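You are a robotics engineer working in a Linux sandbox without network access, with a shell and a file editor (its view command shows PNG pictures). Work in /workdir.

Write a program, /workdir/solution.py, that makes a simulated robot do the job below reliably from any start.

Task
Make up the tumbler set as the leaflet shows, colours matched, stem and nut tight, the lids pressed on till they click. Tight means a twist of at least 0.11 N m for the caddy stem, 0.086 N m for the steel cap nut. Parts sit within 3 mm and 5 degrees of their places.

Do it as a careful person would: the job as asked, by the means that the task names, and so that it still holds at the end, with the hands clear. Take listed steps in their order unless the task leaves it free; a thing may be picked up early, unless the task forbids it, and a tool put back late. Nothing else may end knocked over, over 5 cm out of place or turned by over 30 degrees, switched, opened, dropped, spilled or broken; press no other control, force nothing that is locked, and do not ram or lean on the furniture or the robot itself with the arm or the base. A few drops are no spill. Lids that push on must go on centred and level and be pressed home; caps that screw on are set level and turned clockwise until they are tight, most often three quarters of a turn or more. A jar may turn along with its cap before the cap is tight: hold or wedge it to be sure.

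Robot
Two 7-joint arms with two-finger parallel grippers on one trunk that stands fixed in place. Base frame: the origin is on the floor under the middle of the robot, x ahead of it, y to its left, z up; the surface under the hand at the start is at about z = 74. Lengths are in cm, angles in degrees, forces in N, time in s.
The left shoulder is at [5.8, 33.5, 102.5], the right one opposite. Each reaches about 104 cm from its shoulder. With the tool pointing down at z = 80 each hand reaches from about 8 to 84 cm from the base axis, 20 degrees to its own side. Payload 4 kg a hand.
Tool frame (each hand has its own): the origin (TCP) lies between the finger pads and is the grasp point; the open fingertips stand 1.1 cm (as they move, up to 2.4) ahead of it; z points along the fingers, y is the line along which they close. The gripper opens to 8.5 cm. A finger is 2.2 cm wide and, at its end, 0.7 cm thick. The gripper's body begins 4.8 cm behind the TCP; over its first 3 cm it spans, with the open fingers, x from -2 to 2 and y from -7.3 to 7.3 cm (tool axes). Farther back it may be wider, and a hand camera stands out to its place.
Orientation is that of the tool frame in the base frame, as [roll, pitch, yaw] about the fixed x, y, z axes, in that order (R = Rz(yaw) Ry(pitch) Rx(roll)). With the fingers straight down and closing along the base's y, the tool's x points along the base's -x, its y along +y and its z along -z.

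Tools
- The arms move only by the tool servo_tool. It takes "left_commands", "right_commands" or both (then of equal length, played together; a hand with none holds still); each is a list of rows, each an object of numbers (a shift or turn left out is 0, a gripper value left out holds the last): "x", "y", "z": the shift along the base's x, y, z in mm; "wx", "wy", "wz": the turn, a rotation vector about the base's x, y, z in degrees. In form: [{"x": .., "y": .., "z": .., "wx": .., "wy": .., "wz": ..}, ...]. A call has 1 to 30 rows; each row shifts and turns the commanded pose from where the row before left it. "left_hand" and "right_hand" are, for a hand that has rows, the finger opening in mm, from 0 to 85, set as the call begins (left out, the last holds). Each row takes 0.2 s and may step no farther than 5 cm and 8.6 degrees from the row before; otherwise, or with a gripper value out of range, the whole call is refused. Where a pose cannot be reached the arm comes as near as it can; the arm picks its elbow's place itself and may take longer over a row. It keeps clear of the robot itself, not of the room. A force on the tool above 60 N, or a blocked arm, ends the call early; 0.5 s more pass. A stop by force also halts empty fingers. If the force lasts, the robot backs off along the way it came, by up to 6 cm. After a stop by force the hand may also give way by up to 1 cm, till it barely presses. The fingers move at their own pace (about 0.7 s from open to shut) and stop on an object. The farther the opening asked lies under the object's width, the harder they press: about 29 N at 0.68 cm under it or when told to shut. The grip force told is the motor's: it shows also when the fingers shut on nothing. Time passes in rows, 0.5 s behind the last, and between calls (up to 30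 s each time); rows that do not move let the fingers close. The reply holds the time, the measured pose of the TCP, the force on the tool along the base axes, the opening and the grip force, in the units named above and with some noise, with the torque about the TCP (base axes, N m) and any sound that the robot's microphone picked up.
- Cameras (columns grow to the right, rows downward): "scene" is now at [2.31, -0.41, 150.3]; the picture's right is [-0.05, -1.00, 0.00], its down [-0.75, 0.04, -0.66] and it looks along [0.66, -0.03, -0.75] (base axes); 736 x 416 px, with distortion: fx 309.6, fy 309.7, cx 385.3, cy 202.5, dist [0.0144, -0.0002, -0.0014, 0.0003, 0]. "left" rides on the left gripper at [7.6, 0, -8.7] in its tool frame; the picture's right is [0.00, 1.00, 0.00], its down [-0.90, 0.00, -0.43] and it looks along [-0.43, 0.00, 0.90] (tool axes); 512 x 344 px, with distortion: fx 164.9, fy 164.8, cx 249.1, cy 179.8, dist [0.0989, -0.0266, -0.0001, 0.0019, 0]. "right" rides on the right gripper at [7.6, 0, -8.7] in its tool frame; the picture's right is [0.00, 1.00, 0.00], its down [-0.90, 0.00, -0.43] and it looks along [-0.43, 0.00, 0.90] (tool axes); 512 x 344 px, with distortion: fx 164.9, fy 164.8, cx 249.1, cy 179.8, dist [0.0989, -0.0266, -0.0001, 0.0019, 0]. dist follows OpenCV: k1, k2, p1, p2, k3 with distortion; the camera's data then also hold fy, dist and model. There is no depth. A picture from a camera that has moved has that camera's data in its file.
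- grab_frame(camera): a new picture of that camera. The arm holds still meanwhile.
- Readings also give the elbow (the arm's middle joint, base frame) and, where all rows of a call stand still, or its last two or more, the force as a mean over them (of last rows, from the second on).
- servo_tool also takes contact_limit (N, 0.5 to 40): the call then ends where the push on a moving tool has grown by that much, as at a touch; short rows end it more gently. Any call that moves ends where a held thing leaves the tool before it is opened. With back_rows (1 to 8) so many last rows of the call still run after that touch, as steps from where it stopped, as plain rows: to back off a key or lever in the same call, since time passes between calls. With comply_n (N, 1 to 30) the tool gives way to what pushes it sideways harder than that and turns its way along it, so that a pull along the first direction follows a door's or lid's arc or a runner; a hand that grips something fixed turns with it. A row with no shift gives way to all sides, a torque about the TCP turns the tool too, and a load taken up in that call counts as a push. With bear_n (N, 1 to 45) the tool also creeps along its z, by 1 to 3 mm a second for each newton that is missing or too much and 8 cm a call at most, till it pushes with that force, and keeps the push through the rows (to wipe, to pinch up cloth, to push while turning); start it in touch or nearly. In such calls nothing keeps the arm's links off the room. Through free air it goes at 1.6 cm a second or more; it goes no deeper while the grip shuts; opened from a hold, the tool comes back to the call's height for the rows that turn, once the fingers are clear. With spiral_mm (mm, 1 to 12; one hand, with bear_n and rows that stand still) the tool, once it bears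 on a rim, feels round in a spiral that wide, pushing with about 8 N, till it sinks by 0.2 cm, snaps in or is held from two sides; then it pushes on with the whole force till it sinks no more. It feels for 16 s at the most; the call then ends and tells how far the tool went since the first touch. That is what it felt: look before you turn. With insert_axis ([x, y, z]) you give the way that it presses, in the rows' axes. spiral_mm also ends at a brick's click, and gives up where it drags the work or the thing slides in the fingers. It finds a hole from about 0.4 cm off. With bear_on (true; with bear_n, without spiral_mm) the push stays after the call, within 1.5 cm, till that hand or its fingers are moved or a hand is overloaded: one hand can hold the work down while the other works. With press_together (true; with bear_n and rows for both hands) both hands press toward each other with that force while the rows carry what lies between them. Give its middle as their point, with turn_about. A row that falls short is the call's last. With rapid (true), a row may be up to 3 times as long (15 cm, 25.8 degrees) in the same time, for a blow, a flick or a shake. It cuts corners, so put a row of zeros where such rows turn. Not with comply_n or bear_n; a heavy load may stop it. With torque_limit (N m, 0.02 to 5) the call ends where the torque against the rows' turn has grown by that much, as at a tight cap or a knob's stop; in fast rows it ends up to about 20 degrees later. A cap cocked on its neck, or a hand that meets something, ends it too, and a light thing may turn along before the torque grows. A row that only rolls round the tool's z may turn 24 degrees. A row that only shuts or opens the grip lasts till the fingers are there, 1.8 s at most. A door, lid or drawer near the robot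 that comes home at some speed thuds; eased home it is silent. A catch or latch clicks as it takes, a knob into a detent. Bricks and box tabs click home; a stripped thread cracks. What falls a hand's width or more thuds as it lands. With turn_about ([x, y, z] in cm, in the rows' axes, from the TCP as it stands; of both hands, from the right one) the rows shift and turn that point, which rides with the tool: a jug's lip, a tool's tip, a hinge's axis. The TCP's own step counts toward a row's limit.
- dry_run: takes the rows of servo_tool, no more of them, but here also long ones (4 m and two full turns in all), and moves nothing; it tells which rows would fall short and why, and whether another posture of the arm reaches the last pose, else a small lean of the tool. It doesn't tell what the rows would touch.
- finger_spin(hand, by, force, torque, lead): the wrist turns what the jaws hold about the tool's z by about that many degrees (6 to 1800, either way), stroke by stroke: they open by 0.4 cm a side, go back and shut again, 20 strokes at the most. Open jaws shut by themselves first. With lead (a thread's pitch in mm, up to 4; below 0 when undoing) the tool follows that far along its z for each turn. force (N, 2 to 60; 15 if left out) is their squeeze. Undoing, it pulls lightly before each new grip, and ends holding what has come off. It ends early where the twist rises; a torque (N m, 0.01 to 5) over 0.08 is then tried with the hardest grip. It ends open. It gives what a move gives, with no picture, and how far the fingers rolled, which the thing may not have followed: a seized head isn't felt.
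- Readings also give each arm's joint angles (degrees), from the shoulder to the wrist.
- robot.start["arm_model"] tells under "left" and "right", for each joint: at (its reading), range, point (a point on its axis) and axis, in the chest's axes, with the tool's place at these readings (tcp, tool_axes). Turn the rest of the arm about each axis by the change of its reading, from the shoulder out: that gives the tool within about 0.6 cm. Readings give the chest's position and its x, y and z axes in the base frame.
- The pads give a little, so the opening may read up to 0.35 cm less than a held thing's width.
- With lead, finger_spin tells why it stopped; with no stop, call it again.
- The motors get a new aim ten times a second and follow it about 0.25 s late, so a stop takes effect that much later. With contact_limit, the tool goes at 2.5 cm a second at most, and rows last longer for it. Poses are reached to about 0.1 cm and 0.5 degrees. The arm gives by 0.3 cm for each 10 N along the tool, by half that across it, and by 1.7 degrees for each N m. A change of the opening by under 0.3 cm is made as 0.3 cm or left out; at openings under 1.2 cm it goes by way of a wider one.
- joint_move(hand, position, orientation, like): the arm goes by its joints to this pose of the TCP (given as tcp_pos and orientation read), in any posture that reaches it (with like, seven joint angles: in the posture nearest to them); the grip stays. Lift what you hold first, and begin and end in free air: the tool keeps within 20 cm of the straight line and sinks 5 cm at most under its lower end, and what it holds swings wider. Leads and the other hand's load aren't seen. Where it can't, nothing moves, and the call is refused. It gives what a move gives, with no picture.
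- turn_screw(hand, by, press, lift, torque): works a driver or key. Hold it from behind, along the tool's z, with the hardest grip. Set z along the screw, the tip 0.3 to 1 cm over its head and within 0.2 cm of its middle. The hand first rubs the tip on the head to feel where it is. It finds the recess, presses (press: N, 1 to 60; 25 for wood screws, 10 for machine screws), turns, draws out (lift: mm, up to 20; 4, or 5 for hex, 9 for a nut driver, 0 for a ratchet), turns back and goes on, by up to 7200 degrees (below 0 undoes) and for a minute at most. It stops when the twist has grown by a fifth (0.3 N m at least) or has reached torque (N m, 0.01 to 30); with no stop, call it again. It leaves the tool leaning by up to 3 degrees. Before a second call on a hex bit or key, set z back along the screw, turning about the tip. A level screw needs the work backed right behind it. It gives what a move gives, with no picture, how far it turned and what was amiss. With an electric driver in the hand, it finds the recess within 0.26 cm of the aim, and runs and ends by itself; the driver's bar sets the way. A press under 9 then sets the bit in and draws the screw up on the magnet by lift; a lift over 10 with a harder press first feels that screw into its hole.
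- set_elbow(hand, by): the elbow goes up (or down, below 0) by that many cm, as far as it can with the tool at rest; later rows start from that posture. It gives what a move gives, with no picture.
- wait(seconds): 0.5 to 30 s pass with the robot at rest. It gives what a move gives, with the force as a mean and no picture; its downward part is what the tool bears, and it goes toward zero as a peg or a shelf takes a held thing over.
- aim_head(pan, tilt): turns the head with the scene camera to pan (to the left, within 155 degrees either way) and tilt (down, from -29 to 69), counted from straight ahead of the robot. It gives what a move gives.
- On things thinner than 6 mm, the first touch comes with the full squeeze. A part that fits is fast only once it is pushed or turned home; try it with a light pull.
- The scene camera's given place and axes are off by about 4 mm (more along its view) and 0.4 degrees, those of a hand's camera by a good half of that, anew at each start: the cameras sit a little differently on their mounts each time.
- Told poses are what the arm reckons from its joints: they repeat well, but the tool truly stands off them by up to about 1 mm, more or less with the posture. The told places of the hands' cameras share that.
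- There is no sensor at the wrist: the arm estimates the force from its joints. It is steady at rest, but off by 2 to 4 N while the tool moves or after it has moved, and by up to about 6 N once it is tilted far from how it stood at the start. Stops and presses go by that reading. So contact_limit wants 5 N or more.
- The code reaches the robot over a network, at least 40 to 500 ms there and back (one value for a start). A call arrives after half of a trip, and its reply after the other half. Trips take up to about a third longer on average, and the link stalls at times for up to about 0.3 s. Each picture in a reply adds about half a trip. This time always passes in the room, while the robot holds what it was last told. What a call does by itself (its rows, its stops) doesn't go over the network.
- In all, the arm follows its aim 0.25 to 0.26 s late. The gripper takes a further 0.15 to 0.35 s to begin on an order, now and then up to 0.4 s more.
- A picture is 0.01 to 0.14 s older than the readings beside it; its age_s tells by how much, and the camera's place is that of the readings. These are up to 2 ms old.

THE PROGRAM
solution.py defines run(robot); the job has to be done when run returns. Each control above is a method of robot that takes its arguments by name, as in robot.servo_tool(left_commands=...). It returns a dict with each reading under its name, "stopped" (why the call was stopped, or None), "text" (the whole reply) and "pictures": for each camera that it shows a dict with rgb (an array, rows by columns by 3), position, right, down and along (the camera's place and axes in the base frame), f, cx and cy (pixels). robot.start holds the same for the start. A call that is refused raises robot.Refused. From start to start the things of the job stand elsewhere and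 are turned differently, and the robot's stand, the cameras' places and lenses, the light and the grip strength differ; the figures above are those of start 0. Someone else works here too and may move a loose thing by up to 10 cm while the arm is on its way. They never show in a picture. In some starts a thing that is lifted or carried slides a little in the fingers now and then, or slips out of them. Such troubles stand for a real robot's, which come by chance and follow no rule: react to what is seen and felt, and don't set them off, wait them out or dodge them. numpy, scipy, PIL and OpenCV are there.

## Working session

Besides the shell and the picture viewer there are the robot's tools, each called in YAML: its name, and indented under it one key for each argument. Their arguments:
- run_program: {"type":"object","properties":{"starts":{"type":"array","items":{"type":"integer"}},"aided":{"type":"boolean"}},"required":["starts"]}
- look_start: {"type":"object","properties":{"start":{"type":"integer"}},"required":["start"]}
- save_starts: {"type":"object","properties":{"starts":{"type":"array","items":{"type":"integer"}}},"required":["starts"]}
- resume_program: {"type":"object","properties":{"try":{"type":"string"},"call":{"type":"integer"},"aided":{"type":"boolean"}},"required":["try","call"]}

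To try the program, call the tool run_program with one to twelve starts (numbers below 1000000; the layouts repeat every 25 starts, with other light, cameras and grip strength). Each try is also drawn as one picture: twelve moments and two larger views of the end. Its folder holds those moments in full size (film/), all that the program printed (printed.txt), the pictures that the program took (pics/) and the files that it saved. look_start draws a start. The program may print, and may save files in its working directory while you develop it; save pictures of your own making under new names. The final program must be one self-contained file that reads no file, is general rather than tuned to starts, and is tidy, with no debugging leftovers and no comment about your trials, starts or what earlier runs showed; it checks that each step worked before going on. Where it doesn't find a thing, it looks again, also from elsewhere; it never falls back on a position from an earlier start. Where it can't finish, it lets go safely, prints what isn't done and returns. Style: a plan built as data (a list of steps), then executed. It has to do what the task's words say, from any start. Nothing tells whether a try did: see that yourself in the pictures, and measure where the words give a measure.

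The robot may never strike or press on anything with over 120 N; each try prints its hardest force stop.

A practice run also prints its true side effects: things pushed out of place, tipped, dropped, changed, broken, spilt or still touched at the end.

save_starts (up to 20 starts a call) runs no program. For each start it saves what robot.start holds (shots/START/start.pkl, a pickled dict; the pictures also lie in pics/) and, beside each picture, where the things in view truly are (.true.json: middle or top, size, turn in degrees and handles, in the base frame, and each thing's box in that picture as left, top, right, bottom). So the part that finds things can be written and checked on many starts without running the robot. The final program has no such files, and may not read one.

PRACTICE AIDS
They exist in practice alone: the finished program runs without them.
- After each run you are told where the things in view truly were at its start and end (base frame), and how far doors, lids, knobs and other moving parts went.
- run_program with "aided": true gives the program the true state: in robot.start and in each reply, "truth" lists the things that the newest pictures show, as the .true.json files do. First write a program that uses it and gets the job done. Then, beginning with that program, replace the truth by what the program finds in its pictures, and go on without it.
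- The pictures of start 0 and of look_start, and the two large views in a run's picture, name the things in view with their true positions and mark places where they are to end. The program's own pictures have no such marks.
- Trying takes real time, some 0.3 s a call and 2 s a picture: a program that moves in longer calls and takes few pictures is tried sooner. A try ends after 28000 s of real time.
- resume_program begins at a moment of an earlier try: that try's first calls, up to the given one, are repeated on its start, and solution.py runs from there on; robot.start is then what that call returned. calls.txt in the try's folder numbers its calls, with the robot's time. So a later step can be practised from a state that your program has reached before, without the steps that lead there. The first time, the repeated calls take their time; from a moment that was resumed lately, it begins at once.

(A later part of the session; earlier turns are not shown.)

```bash
cd /workdir && ls && wc -l src/*.py && cat src/10_head.py
```

```text
__pycache__
dev
pics
runs
shots
solution.py
src
start0
  279 src/10_head.py
  378 src/20_vision.py
  280 src/30_arm.py
  131 src/40_room.py
   74 src/50_bench.py
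  568 src/60_job.py
   52 src/70_plan.py
 1762 total
"""Make up the tumbler set: stem, grip, nut, boots, tumblers, lids and straws, in the leaflet's order.

Lengths are in cm, angles in degrees, forces in N; places are in the base frame unless said otherwise.
"""
import math
from dataclasses import dataclass, field, replace
from functools import cache
from itertools import permutations

import cv2
import numpy as np
from scipy.ndimage import gaussian_filter1d
from scipy.sparse.csgraph import dijkstra
from scipy.spatial.transform import Rotation

# ----------------------------------------------------------------------------------------------
# What the kit and the robot measure
# ----------------------------------------------------------------------------------------------

TABLE = 74.0
TABLE_FRONT = 45.0
TRAY_FLOOR = TABLE + 0.6
TRAY_RIM = TABLE + 1.25
TRAY_HALF = np.array([15.2, 14.2])
CADDY_TOP = TABLE + 2.2
CADDY_HALF = 8.5
WELLS = 4.4 * np.array([[1, 1, 0], [1, -1, 0], [-1, -1, 0], [-1, 1, 0]])
RING_RADIUS = 3.17
STUD_HEIGHT = 1.1
COLOURS = ("purple", "green", "orange", "teal")
UP = np.array([0.0, 0.0, 1.0])


@dataclass(frozen=True)
class Shape:
    """A round part: its solid sections (radius, bottom, top) and the circles (radius, height) that show as edges."""
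    sections: tuple
    circles: tuple

    @property
    def radius(self):
        return max(section[0] for section in self.sections)

    @property
    def height(self):
        return self.sections[-1][2]


SHAPES = {
    "stem": Shape(((0.88, 0, 15.0), (0.25, 15.0, 17.9)), ((0.88, 0), (0.88, 15.0), (0.22, 17.9))),
    "grip": Shape(((2.2, 0, 1.8),), ((2.2, 0), (2.17, 1.77), (0.35, 1.8))),
    "nut": Shape(((0.93, 0, 1.25), (0.8, 1.25, 1.65)), ((0.95, 0), (0.81, 1.65))),
    "boot": Shape(((2.5, 0, 2.6),), ((2.48, 0), (2.5, 2.58), (2.16, 2.58))),
    "tumbler": Shape(((2.1, 0, 9.5),), ((2.08, 0), (1.77, 9.5))),
    "lid": Shape(((1.75, 0, 0.7), (2.2, 0.7, 1.7)), ((2.2, 0.7), (2.16, 1.66), (0.52, 1.7))),
    "straw": Shape(((0.4, 0, 11.6), (0.6, 11.6, 14.2)), ((0.4, 0), (0.6, 11.6), (0.6, 14.2), (0.3, 14.2))),
    "holder": Shape(((1.1, 0, 3.4),), ((1.1, 0), (1.1, 3.4))),
    "pin": Shape(((0.35, 0, 1.1),), ()),
}

# Hue, saturation and brightness (as a multiple of the table's) after white balance.
TINTS = {
    "purple": ((255, 305), (0.22, 2), (0.2, 9)),
    "green": ((78, 135), (0.22, 2), (0.2, 9)),
    "teal": ((158, 198), (0.24, 2), (0.2, 9)),
    "orange": ((12, 35), (0.56, 2), (0.3, 9)),
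    "brown": ((8, 29), (0.28, 0.7), (0.25, 1.45)),
    "wood": ((29, 52), (0.26, 0.8), (0.5, 9)),
}


class Trouble(Exception):
    """A step did not work out; it may be tried again."""


def turn(vector):
    """The rotation matrix of a rotation vector in degrees."""
    return Rotation.from_rotvec(vector, degrees=True).as_matrix()


def unit(vector):
    return vector / np.maximum(np.linalg.norm(vector, axis=-1, keepdims=True), 1e-9)


def wrap(angle):
    return (angle + 180.0) % 360.0 - 180.0


def flat(vector):
    """The horizontal length of a vector, or of each of many."""
    return np.linalg.norm(np.asarray(vector)[..., :2], axis=-1)


def ring(count):
    """Horizontal unit vectors spread evenly round a circle."""
    angles = (np.arange(count) + 0.5) * 2 * math.pi / count
    return np.stack([np.cos(angles), np.sin(angles), np.zeros(count)], axis=1)


def grid(*axes):
    return np.stack(np.meshgrid(*axes, indexing="ij"), axis=-1).reshape(-1, len(axes))


def steps(half, step):
    """Evenly spaced values from about -half to half, zero among them."""
    count = int(round(half / step))
    return np.arange(-count, count + 1) * step


def tip_reach(width):
    """How far the fingertips stand ahead of the TCP at an opening."""
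    return 1.1 + 0.94 * (math.sqrt(5.715 ** 2 - (width / 2 - 0.5) ** 2) - 4.31)


def hand_boxes(width):
    """The gripper at an opening, as boxes (lower corner, upper corner) in the tool frame."""
    half, tip = width / 2, tip_reach(width)
    finger = [((-1.1, half, tip - 1.5), (1.1, half + 0.8, tip)),
              ((-1.1, half, tip - 3.8), (1.1, half + 1.2, tip - 1.5)),
              ((-1.8, half - 0.2, tip - 5.2), (1.8, half + 3.2, tip - 3.8)),
              ((-2.0, max(half - 1.6, 0), -7.8), (2.0, min(half + 4.4, 7.3), tip - 5.2))]
    mirrored = [((lo[0], -hi[1], lo[2]), (hi[0], -lo[1], hi[2])) for lo, hi in finger]
    body = [((-2.0, -3.6, -7.8), (2.0, 3.6, -4.8)),
            ((-2.0, -7.3, -10.3), (2.0, 7.3, -6.8)),
            ((-5.9, -2.3, -12.2), (-3.0, 2.3, -8.3)),
            ((-3.8, -2.2, -22.0), (3.8, 2.2, -10.2)),
            ((-2.2, -3.8, -22.0), (2.2, 3.8, -10.2)),
            ((-4.8, -6.0, -36.0), (4.8, 6.0, -21.0)),
            ((3.0, -4.7, -17.5), (8.5, 4.7, -13.5)),
            ((5.7, -2.3, -11.8), (10.4, 2.3, -7.8))]
    return np.array(finger + mirrored + body, float)


@dataclass
class Pose:
    pos: np.ndarray
    rot: np.ndarray = field(default_factory=lambda: np.eye(3))

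    @property
    def axis(self):
        return self.rot[:, 2]

    @property
    def tilt(self):
        return math.degrees(math.acos(np.clip(self.axis[2], -1, 1)))

    @property
    def yaw(self):
        return math.degrees(math.atan2(self.rot[1, 0], self.rot[0, 0]))

    def place(self, local):
        return np.asarray(local, float) @ self.rot.T + self.pos

    def local(self, points):
        return (np.asarray(points, float) - self.pos) @ self.rot

    def inverse(self):
        return Pose(-self.pos @ self.rot, self.rot.T)

    def shifted(self, by):
        return Pose(self.pos + by, self.rot)

    def __matmul__(self, other):
        return Pose(self.place(other.pos), self.rot @ other.rot)


@dataclass(eq=False)
class Part:
    """A round part; its pose has the origin in the middle of its foot and z along its axis.

    In a grip, `squash` is the share of its width that is left along its y.
    """
    kind: str
    colour: str
    pose: Pose = None
    last_seen: np.ndarray = None
    squash: float = 1.0
    clicked: bool = False

    @property
    def shape(self):
        return SHAPES[self.kind]

    @property
    def name(self):
        return f"{self.colour} {self.kind}" if self.colour in COLOURS else self.kind

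    def outline(self, eye):
        """Points on the edges that may show from the eye, and their tangents, in the part's frame."""
        points, tangents = [], []
        for radius, height in self.shape.circles:
            spokes = ring(max(12, int(radius * 24)))
            points.append(spokes * radius + UP * height)
            tangents.append(np.cross(UP, spokes))
        bearing = math.atan2(eye[1], eye[0])
        for radius, bottom, top in self.shape.sections:
            if flat(eye) > 1.2 * radius and top - bottom > 0.5:
                heights = np.arange(bottom + 0.2, top - 0.1, 0.3)[:, None]
                for side in (-1, 1):
                    angle = bearing + side * math.acos(radius / flat(eye))
                    points.append(radius * np.array([math.cos(angle), math.sin(angle), 0]) + UP * heights)
                    tangents.append(UP + 0 * heights)
        points, tangents = np.concatenate(points), np.concatenate(tangents)
        shown = ~self.blocks(points, eye, -0.07)
        return points[shown] * [1, self.squash, 1], tangents[shown] * [1, self.squash, 1]

    def hulls(self, margin):
        """Sets of points whose convex hulls make up the part."""
        return [self.pose.place(np.concatenate([ring(16) * (radius + margin) + UP * z for z in (bottom, top)]))
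                for radius, bottom, top in self.shape.sections]

    def skin(self):
        """Points spread over the part's surface."""
        return self.pose.place(np.concatenate([
            ring(max(3, int(radius * 8))) * radius + UP * z for radius, bottom, top in self.shape.sections
            for z in np.linspace(bottom, top, int((top - bottom) / 0.9) + 2)] + [[UP * self.shape.height]]))

    def blocks(self, points, eye, margin):
        """Which of the points (in the part's frame) the part hides from the eye."""
        rays = eye - points
        rise = np.where(abs(rays[:, 2]) < 1e-6, 1e-6, rays[:, 2])
        nearest = -np.sum(points[:, :2] * rays[:, :2], axis=1) / np.maximum(flat(rays) ** 2, 1e-9)
        hidden = np.zeros(len(points), bool)
        for radius, bottom, top in self.shape.sections:
            ends = (np.array([[bottom - margin], [top + margin]]) - points[:, 2]) / rise
            first, last = np.maximum(ends.min(axis=0), 0), np.minimum(ends.max(axis=0), 1)
            closest = points + np.minimum(np.maximum(nearest, first), last)[:, None] * rays
            hidden |= (first < last) & (flat(closest) < radius + margin)
        return hidden


@dataclass(eq=False)
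class Caddy:
    """The wooden base and the parts that are fitted to it; its pose has the origin in the middle of its top."""
    pose: Pose
    colours: tuple = ()
    parts: list = field(default_factory=list)

    def move_to(self, pose):
        change = pose @ self.pose.inverse()
        for part in self.parts:
            part.pose = change @ part.pose
        self.pose = pose

    def outline(self, eye):
        spokes = ring(48)
        points = [well + RING_RADIUS * spokes for well in WELLS]
        tangents = [np.cross(UP, spokes)] * len(WELLS)
        seats = [(part, self.pose.inverse() @ part.pose) for part in self.parts]
        for part, seat in seats:
            own_points, own_tangents = part.outline(seat.local(eye))
            points.append(seat.place(own_points))
            tangents.append(own_tangents @ seat.rot.T)
        points, tangents = np.concatenate(points), np.concatenate(tangents)
        hidden = self.blocks(points, eye, -0.07)
        for part, seat in seats:
            hidden |= part.blocks(seat.local(points), seat.local(eye), -0.07)
        return points[~hidden], tangents[~hidden]

    def hulls(self, margin):
        sides = np.linspace(-1, 1, 5) * (CADDY_HALF + margin)
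        return [self.pose.place(grid(sides, sides, [TABLE - CADDY_TOP, 0]))]

    def skin(self):
        return self.pose.place([UP * STUD_HEIGHT])

    @staticmethod
    def blocks(points, eye, margin):
        """Which of the points (in the caddy's frame) lie under its top as seen from the eye."""
        crossing = points + (eye - points) * (-points[:, 2] / (eye[2] - points[:, 2]))[:, None]
        return (points[:, 2] < margin) & (abs(crossing[:, :2]).max(axis=1) < CADDY_HALF + margin)


def square_outline(half, step):
    """Points along the sides of a rectangle with these half lengths."""
    along_x, along_y = np.arange(-half[0], half[0], step), np.arange(-half[1], half[1], step)
    return np.concatenate([grid(along_x, [-half[1], half[1]], [0]), grid([-half[0], half[0]], along_y, [0])])
```

```bash
cd /workdir && cat src/20_vision.py
```

```text
# ----------------------------------------------------------------------------------------------
# Pictures
# ----------------------------------------------------------------------------------------------

class View:
    """One picture with its camera. `mount` corrects the told camera pose; `hand` is (tool pose, opening)."""

    def __init__(self, picture, mount=None, hand=None, balance=None):
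        self.image = picture["rgb"].astype(np.float32)
        left, _, right = np.linalg.svd(np.array([picture["right"], picture["down"], picture["along"]], float).T)
        self.told = Pose(np.array(picture["position"], float), left @ right)
        self.pose = self.told @ mount if mount else self.told
        self.focal = np.array([picture["f"], picture.get("fy", picture["f"])])
        self.centre = np.array([picture["cx"], picture["cy"]])
        self.lens = np.array(picture.get("dist", np.zeros(5)), float)
        self.hand = hand
        self.smooth = cv2.GaussianBlur(self.image, (0, 0), 0.7)
        greys = self.read(self.smooth, grid(np.arange(46.0, 84), np.arange(-55.0, 50), [TABLE]))
        greys = greys[(greys.min(axis=1) > 45) & (np.ptp(greys, axis=1) < 0.3 * greys.max(axis=1))]
        if len(greys) < 20:
            greys = np.full((1, 3), 120.0)
        self.balance = np.median(greys / greys.mean(axis=1, keepdims=True), axis=0) if balance is None else balance
        self.hsv = cv2.cvtColor((self.smooth / self.balance / np.median(greys)).astype(np.float32), cv2.COLOR_RGB2HSV)
        soft = cv2.GaussianBlur(self.image, (0, 0), 1.0)
        self.slopes = [cv2.Sobel(soft, cv2.CV_32F, 1 - k, k, scale=0.125) for k in (0, 1)]

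    @property
    def eye(self):
        return self.pose.pos

    def project(self, points):
        """The pixels of points; those far outside the lens's field land outside the picture."""
        local = self.pose.local(points)
        plane = local[..., :2] / np.maximum(local[..., 2:], 1e-3)
        x, y = plane[..., 0], plane[..., 1]
        square = np.minimum(x * x + y * y, 3.6)
        k1, k2, p1, p2, k3 = self.lens
        radial = 1 + square * (k1 + square * (k2 + square * k3))
        tangential = np.stack([2 * p1 * x * y + p2 * (square + 2 * x * x),
                               2 * p2 * x * y + p1 * (square + 2 * y * y)], axis=-1)
        bent = plane * radial[..., None] + np.where(square[..., None] < 3.6, tangential, 0)
        return np.clip(bent * self.focal + self.centre, -1e4, 1e4)

    @staticmethod
    def sample(image, pixels, method=cv2.INTER_LINEAR):
        """The image's values at an array of pixels."""
        listed = np.asarray(pixels, np.float32).reshape(-1, 2)
        padded = np.concatenate([listed, np.zeros((1024 - len(listed) % 1024, 2), np.float32)])
        values = cv2.remap(image, padded.reshape(-1, 1024, 2), None, method)
        return values.reshape(-1, *image.shape[2:])[:len(listed)].reshape(pixels.shape[:-1] + image.shape[2:])

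    def read(self, image, points):
        return self.sample(image, self.project(points))

    def tint(self, colour):
        """For each pixel, from 0 to 1, how well it has that colour."""
        share = np.ones(self.hsv.shape[:2], np.float32)
        for channel, ((low, high), ramp) in enumerate(zip(TINTS[colour], (5.0, 0.1, 0.15))):
            value = self.hsv[..., channel]
            share *= np.clip(np.minimum(value - low, high - value) / ramp + 0.5, 0, 1)
        return share

    def shows(self, points, others=(), margin=0.15):
        """Which of the points lie in the picture, hidden neither by the gripper nor by the other things."""
        listed = points.reshape(-1, 3)
        pixels = self.project(listed)
        shown = np.all((pixels > 3) & (pixels < np.array(self.image.shape[1::-1]) - 4), axis=1)
        if self.hand:
            tool, width = self.hand
            eye = tool.local(self.eye)
            rays = tool.local(listed) - eye
            rays = np.where(abs(rays) < 1e-6, 1e-6, rays)
            for low, high in hand_boxes(width)[:-3]:
                first, second = (low - 0.08 - eye) / rays, (high + 0.08 - eye) / rays
                enter, leave = np.minimum(first, second).max(axis=1), np.maximum(first, second).min(axis=1)
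                shown &= ~((enter < leave) & (enter < 1.05) & (leave > 0))
        for other in others:
            shown &= ~other.blocks(other.pose.local(listed), other.pose.local(self.eye), margin)
        return shown.reshape(points.shape[:-1])

    def unexplained(self, others, margin=0.3):
        """For each pixel, 1 where it shows neither the gripper nor one of the other things."""
        hulls = [hull for other in others for hull in other.hulls(margin)]
        if self.hand:
            tool, width = self.hand
            hulls += [tool.place(grid(*np.linspace(low - 0.1, high + 0.1, 4).T))
                      for low, high in hand_boxes(width)[:-5]]
        mask = np.ones(self.image.shape[:2], np.float32)
        for hull in hulls:
            hull = hull[self.pose.local(hull)[:, 2] > 1.0]
            if len(hull) > 2:
                cv2.fillConvexPoly(mask, cv2.convexHull(np.rint(self.project(hull)).astype(np.int32)), 0.0)
        return mask

    def edges(self, thing, pose, others):
        """The visible outline of a thing: points in its own frame, their pixels and the normals there."""
        points, tangents = thing.outline(pose.local(self.eye))
        shown = self.shows(pose.place(points), others)
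        points, tangents = points[shown], tangents[shown]
        pixels = self.project(pose.place(points))
        along = unit(self.project(pose.place(points + 0.01 * tangents)) - pixels)
        return points, pixels, along[:, ::-1] * [1, -1]

    def edge_strength(self, pixels, normals):
        """From 0 to 1, how strong an edge runs through each pixel, across its normal."""
        across = sum(self.sample(slope, pixels) * normals[..., k:k + 1] for k, slope in enumerate(self.slopes))
        strength = np.linalg.norm(across, axis=-1)
        return strength / (strength + 14.0)

    def trace(self, pixels, normals, reach):
        """The strongest edge within reach of each pixel along its normal: where it is, and a weight for it."""
        offsets = steps(reach + 1.5, 0.25)
        profiles = self.sample(self.image, pixels[:, None] + offsets[:, None] * normals[:, None], cv2.INTER_CUBIC)
        slope = 4 * np.linalg.norm(gaussian_filter1d(profiles, 2.4, axis=1, order=1, mode="nearest"), axis=2)
        before, middle, after = slope[:, :-2], slope[:, 1:-1], slope[:, 2:]
        offsets = offsets[1:-1]
        peaks = (middle > before) & (middle >= after) & (abs(offsets) <= reach)
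        merit = peaks * middle * np.exp(-0.5 * (offsets / reach) ** 2)
        best = (np.arange(len(pixels)), merit.argmax(axis=1))
        bend = np.minimum(before[best] - 2 * middle[best] + after[best], -1e-6)
        found = offsets[best[1]] + np.clip(0.125 * (before[best] - after[best]) / bend, -0.25, 0.25)
        return pixels + found[:, None] * normals, np.clip((middle[best] - 5) / 20, 0, 1) * peaks[best]


# ----------------------------------------------------------------------------------------------
# Measuring things by their edges
# ----------------------------------------------------------------------------------------------

@dataclass
class Freedom:
    """How a pose may change: about a pivot in the thing, by shifts and turns along `axes`, with these spreads."""
    spread: tuple
    axes: np.ndarray = field(default_factory=lambda: np.eye(3))
    pivot: np.ndarray = field(default_factory=lambda: np.zeros(3))

    def apply(self, pose, change):
        rot = turn(self.axes @ change[3:]) @ pose.rot
        return Pose(pose.place(self.pivot) + self.axes @ change[:3] - rot @ self.pivot, rot)


STANDING = Freedom((2, 2, 0.001, 0.001, 0.001, 0.001))
LYING_FLAT = Freedom((2, 2, 0.001, 0.001, 0.001, 10))


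@dataclass
class Fit:
    """A measured pose, with the share of the visible outline that lies on edges and how many points that has."""
    pose: Pose
    support: float
    points: int

    @property
    def good(self):
        return self.support > 0.45 and self.points >= 20


def best_match(views, thing, pose, changes, freedom=STANDING, others=()):
    """Of the given changes to a pose, the pose whose outline lies best on edges, and how well."""
    turns = Rotation.from_rotvec(changes[:, 3:] @ freedom.axes.T, degrees=True).as_matrix()
    total, count = np.zeros(len(changes)), 0
    for view in views:
        points, _, normals = view.edges(thing, pose, others)
        arms = (points - freedom.pivot) @ pose.rot.T
        moved = arms @ turns.transpose(0, 2, 1) + (pose.place(freedom.pivot) + changes[:, :3] @ freedom.axes.T)[:, None]
        total += view.edge_strength(view.project(moved), normals).sum(axis=1)
        count += len(points)
    return freedom.apply(pose, changes[total.argmax()]), total.max() / max(count, 1)


def solve(misfit, weights, values, spread):
    """Robust least squares of misfits in pixels, with values that are expected near zero."""
    for _ in range(4):
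        now = misfit(values)
        slopes = np.stack([(misfit(values + 1e-3 * step) - now) / 1e-3 for step in np.eye(len(values))], axis=1)
        trust = weights / (1 + (now / 0.5) ** 2)
        values = values - np.linalg.solve(slopes.T @ (slopes * trust[:, None]) + np.diag(spread ** -2.0),
                                          slopes.T @ (now * trust) + values / spread ** 2)
    return values


def measure(views, thing, start, freedom=STANDING, others=(), search=0.0, mount_spread=None):
    """Fit a thing's outline to the edges in the views, starting within `search` of a pose.

    With `mount_spread` the mount of the camera that took the views is fitted too, and the views take it on.
    """
    if search:
        near = steps(search, max(0.08, search / 12))
        start = best_match(views, thing, start, grid(near, near, [0], [0], [0], [0]), STANDING, others)[0]
    spread = np.array(freedom.spread + (mount_spread or ()), float)
    values = np.zeros(len(spread))

    def pose_for(trial):
        if mount_spread:
            for view in views:
                view.pose = view.told @ Pose(trial[6:9], turn(trial[9:]))
        return freedom.apply(start, trial[:6])

    def misfit(trial):
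        pose = pose_for(trial)
        return np.concatenate([np.sum((view.project(pose.place(points)) - found) * normals, axis=1)
                               for view, points, found, normals, _ in traced])

    for reach in (5, 3, 2, 1.5) if mount_spread else (2.5, 1.5, 1.25):
        current, traced = pose_for(values), []
        for view in views:
            points, pixels, normals = view.edges(thing, current, others)
            found, weights = view.trace(pixels, normals, reach)
            traced.append((view, points, found, normals, weights))
        weights = np.concatenate([entry[-1] for entry in traced])
        if len(weights) < 8:
            return Fit(start, 0.0, len(weights))
        values = solve(misfit, weights, values, spread)
    support = np.mean((abs(misfit(values)) < 0.8) & (weights > 0.1))
    return Fit(pose_for(values), float(support), len(weights))


# ----------------------------------------------------------------------------------------------
# Finding things by their colour and size
# ----------------------------------------------------------------------------------------------

WORK_AREA = (np.arange(44.0, 88.0, 0.4), np.arange(-70.0, 62.0, 0.4))


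def from_above(view, layer, height):
    """A map of the work area at a height, read from a layer of the picture."""
    return view.read(layer.astype(np.float32), grid(*WORK_AREA, [height])).reshape(len(WORK_AREA[0]), -1)


def find_square(chart, inside, outside, height, yaws):
    """The level pose at which the chart is high at the inside points and low at the outside points, and its score."""
    size = int(np.linalg.norm(outside, axis=1).max() / 0.4) + 2
    best = (None, 0.0)
    for yaw in yaws:
        kernel = np.zeros((2 * size + 1, 2 * size + 1), np.float32)
        for points, sign in ((inside, 1.0), (outside, -1.0)):
            cells = np.rint((points @ turn(UP * yaw).T)[:, :2] / 0.4).astype(int) + size
            np.add.at(kernel, tuple(cells.T), sign / len(points))
        score = cv2.filter2D(chart, -1, kernel, borderType=cv2.BORDER_CONSTANT)
        row, column = np.unravel_index(score.argmax(), score.shape)
        if score.max() > best[1]:
            best = (Pose(np.array([WORK_AREA[0][row], WORK_AREA[1][column], height]), turn(UP * yaw)), score.max())
    return best


def find_caddy(view):
    """The caddy, or None."""
    wood = from_above(view, np.maximum(view.tint("wood"), view.tint("orange")), CADDY_TOP)
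    pose, score = find_square(wood, square_outline([8.0, 8.0], 0.2), square_outline([10.0, 9.4], 0.2), CADDY_TOP,
                              steps(44, 2))
    if score < 0.4:
        return None
    caddy = Caddy(pose)
    near = steps(1.4, 0.2)
    pose = best_match([view], caddy, pose, grid(near, near, [0], [0], [0], steps(4, 2)))[0]
    caddy.pose = measure([view], caddy, pose, LYING_FLAT).pose
    return caddy


def ring_colours(view, caddy):
    """The colour of each well's ring: the four colours dealt out so that they suit the picture best."""
    shades = np.array([np.median(view.read(view.image, caddy.pose.place(well + 2.92 * ring(36))), axis=0)
                       for well in WELLS]) / view.balance
    shades = np.log(shades / shades.mean(axis=1, keepdims=True))
    looks = {"purple": (0.2, -0.8, 0.6), "green": (-0.1, 0.7, -0.6), "orange": (0.7, 0.0, -0.7),
             "teal": (-0.8, 0.3, 0.5)}
    return max(permutations(COLOURS), key=lambda order: np.sum(shades * [looks[colour] for colour in order]))


def find_tray(view, caddy, outward):
    """The pose of the tray to the left (1) or right (-1) of the caddy, known by its thin wooden rim, or None."""
    red, _, blue = (view.smooth / view.balance).transpose(2, 0, 1)
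    warmth = from_above(view, (red - blue) / (red + blue + 20), TRAY_RIM)
    lines = np.clip(cv2.morphologyEx(warmth, cv2.MORPH_TOPHAT, np.ones((5, 5))) / 0.1, 0, 1)
    lines *= from_above(view, view.unexplained([caddy]), TRAY_RIM) * (outward * (WORK_AREA[1] - caddy.pose.pos[1]) > 0)
    outside = np.concatenate([square_outline(TRAY_HALF + gap, 0.2) for gap in (-1.4, 1.4)])
    pose, score = find_square(lines.astype(np.float32), square_outline(TRAY_HALF, 0.2), outside, TRAY_RIM, steps(20, 1))
    return pose if score > 0.25 else None


def floor_at(places, trays):
    """The height of the tray or table under each place."""
    heights = np.full(len(places), TABLE)
    for tray in trays:
        heights[np.all(abs(tray.local(places)[:, :2]) < TRAY_HALF, axis=1)] = TRAY_FLOOR
    return heights


def probes(kind):
    """Points (away from the camera, sideways, up) of a standing part: in its colour, beside it, and in its hole."""
    radius, bottom, top = max(SHAPES[kind].sections)
    tall = top - bottom > 3
    heights = np.linspace(bottom + 0.3, top - (2.6 if kind == "tumbler" else 0.3), 8 if tall else 2)
    arc = ring(16)
    near, far = arc[arc[:, 0] < 0], arc[arc[:, 0] > 0]
    inside = [near[1:-1] * (radius - 0.3) + UP * height for height in heights]
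    beside = [grid([0], [-radius - 0.5, radius + 0.5], heights), near * (radius + 0.5) + UP * bottom]
    hole = np.zeros((0, 3))
    if kind == "tumbler":
        hole = arc * 1.2 + UP * top
    else:
        inside.append(arc * (radius - 0.3) + UP * top)
        beside.append(far * (radius + 0.5) + UP * top)
    if kind in ("lid", "grip"):
        hole = arc[::4] * 0.12 + UP * (top - 0.1)
    if kind == "boot":
        inside.append(arc * 0.4 + UP * top)
    return np.concatenate(inside), np.concatenate(beside), hole


def glint(view, feet, free):
    """For each foot place, how much it looks like bare steel: a grey highlight, darker all round; NaN if hidden."""
    top = feet + UP * (SHAPES["nut"].height - 0.4)
    layers = np.dstack([view.hsv[..., 2], view.hsv[..., 1], free])
    middle, around = view.read(layers, top), view.read(layers, top[:, None] + 0.85 * ring(10))
    contrast = (middle[:, 0] - around[..., 0].max(axis=1)) / np.maximum(middle[:, 0], 0.3)
    grey = np.clip((0.42 - np.maximum(middle[:, 1], np.median(around[..., 1], axis=1))) / 0.12, 0, 1)
    shown = (middle[:, 2] > 0.9) & (around[..., 2].mean(axis=1) > 0.75)
    return np.where(shown, np.clip(contrast / 0.25, 0, 1.5) * grey, np.nan)


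def likeness(view, part, feet, free):
    """For each foot place, how much the free pixels look like the part standing there; NaN where it is hidden."""
    if part.kind == "nut":
        return glint(view, feet, free)
    away = unit((feet - view.eye) * [1, 1, 0])
    frames = np.stack([away, np.cross(UP, away), UP + 0 * away], axis=1)
    layers = np.dstack([view.tint(part.colour) * free, view.hsv[..., 2] * free, free])

    def means(points):
        tint, bright, share = view.read(layers, feet[:, None] + points @ frames).mean(axis=1).T
        return tint / np.maximum(share, 0.01), bright / np.maximum(share, 0.01), share

    inside, beside, hole = probes(part.kind)
    filled, bright, share = means(inside)
    score = filled - 0.7 * means(beside)[0]
    if part.kind == "tumbler":
        _, in_mouth, mouth_share = means(hole)
        score = np.minimum(score / 0.85, 1) * (0.4 + 0.6 * np.clip((0.7 - in_mouth) / 0.4, 0, 1))
        share = np.minimum(2 * share, mouth_share)
    elif hole.size:
        score *= 0.8 + 0.2 * np.clip(2.5 * (1 - means(hole)[1] / np.maximum(bright, 0.01)), 0, 1)
    return np.where(share > 0.4, score * np.minimum(0.7 + 0.4 * share, 1), np.nan)


def spot(view, part, trays, others, around=None, within=1.2):
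    """The pose where the standing part shows best, anywhere or around a place, and its score (NaN if hidden)."""
    free = view.unexplained(others)
    if around is None:
        feet = grid(*WORK_AREA, [TABLE])
    else:
        near = steps(within, 0.2 if within < 3 else 0.3)
        feet = grid(near, near, [0]) + around
    feet[:, 2] = floor_at(feet, trays)
    if len(feet) > 1000 and part.colour in TINTS:
        tint = cv2.blur(view.tint(part.colour) * free, (5, 5))
        _, bottom, top = max(part.shape.sections)
        feet = feet[np.mean([view.read(tint, feet + UP * z) for z in np.linspace(bottom, top, 5)], axis=0) > 0.15]
    elif len(feet) <= 1000 and np.mean(np.isnan(likeness(view, part, feet[::7], free))) > 0.3:
        return None, math.nan
    scores = likeness(view, part, feet, free) if len(feet) else np.array([np.nan])
    if np.all(np.isnan(scores)):
        return None, math.nan
    return Pose(feet[np.nanargmax(scores)]), float(np.nanmax(scores))


def spot_all(view, parts, trays, others):
    """Find standing parts anywhere in a view, the clearest first; sets their poses and returns those found."""
    found = []
    for needed in (0.85, 0.72, 0.55):
        for part in parts:
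            if part not in found:
                pose, score = spot(view, part, trays, list(others) + found)
                if score > needed:
                    part.pose = pose
                    found.append(part)
    return found
```

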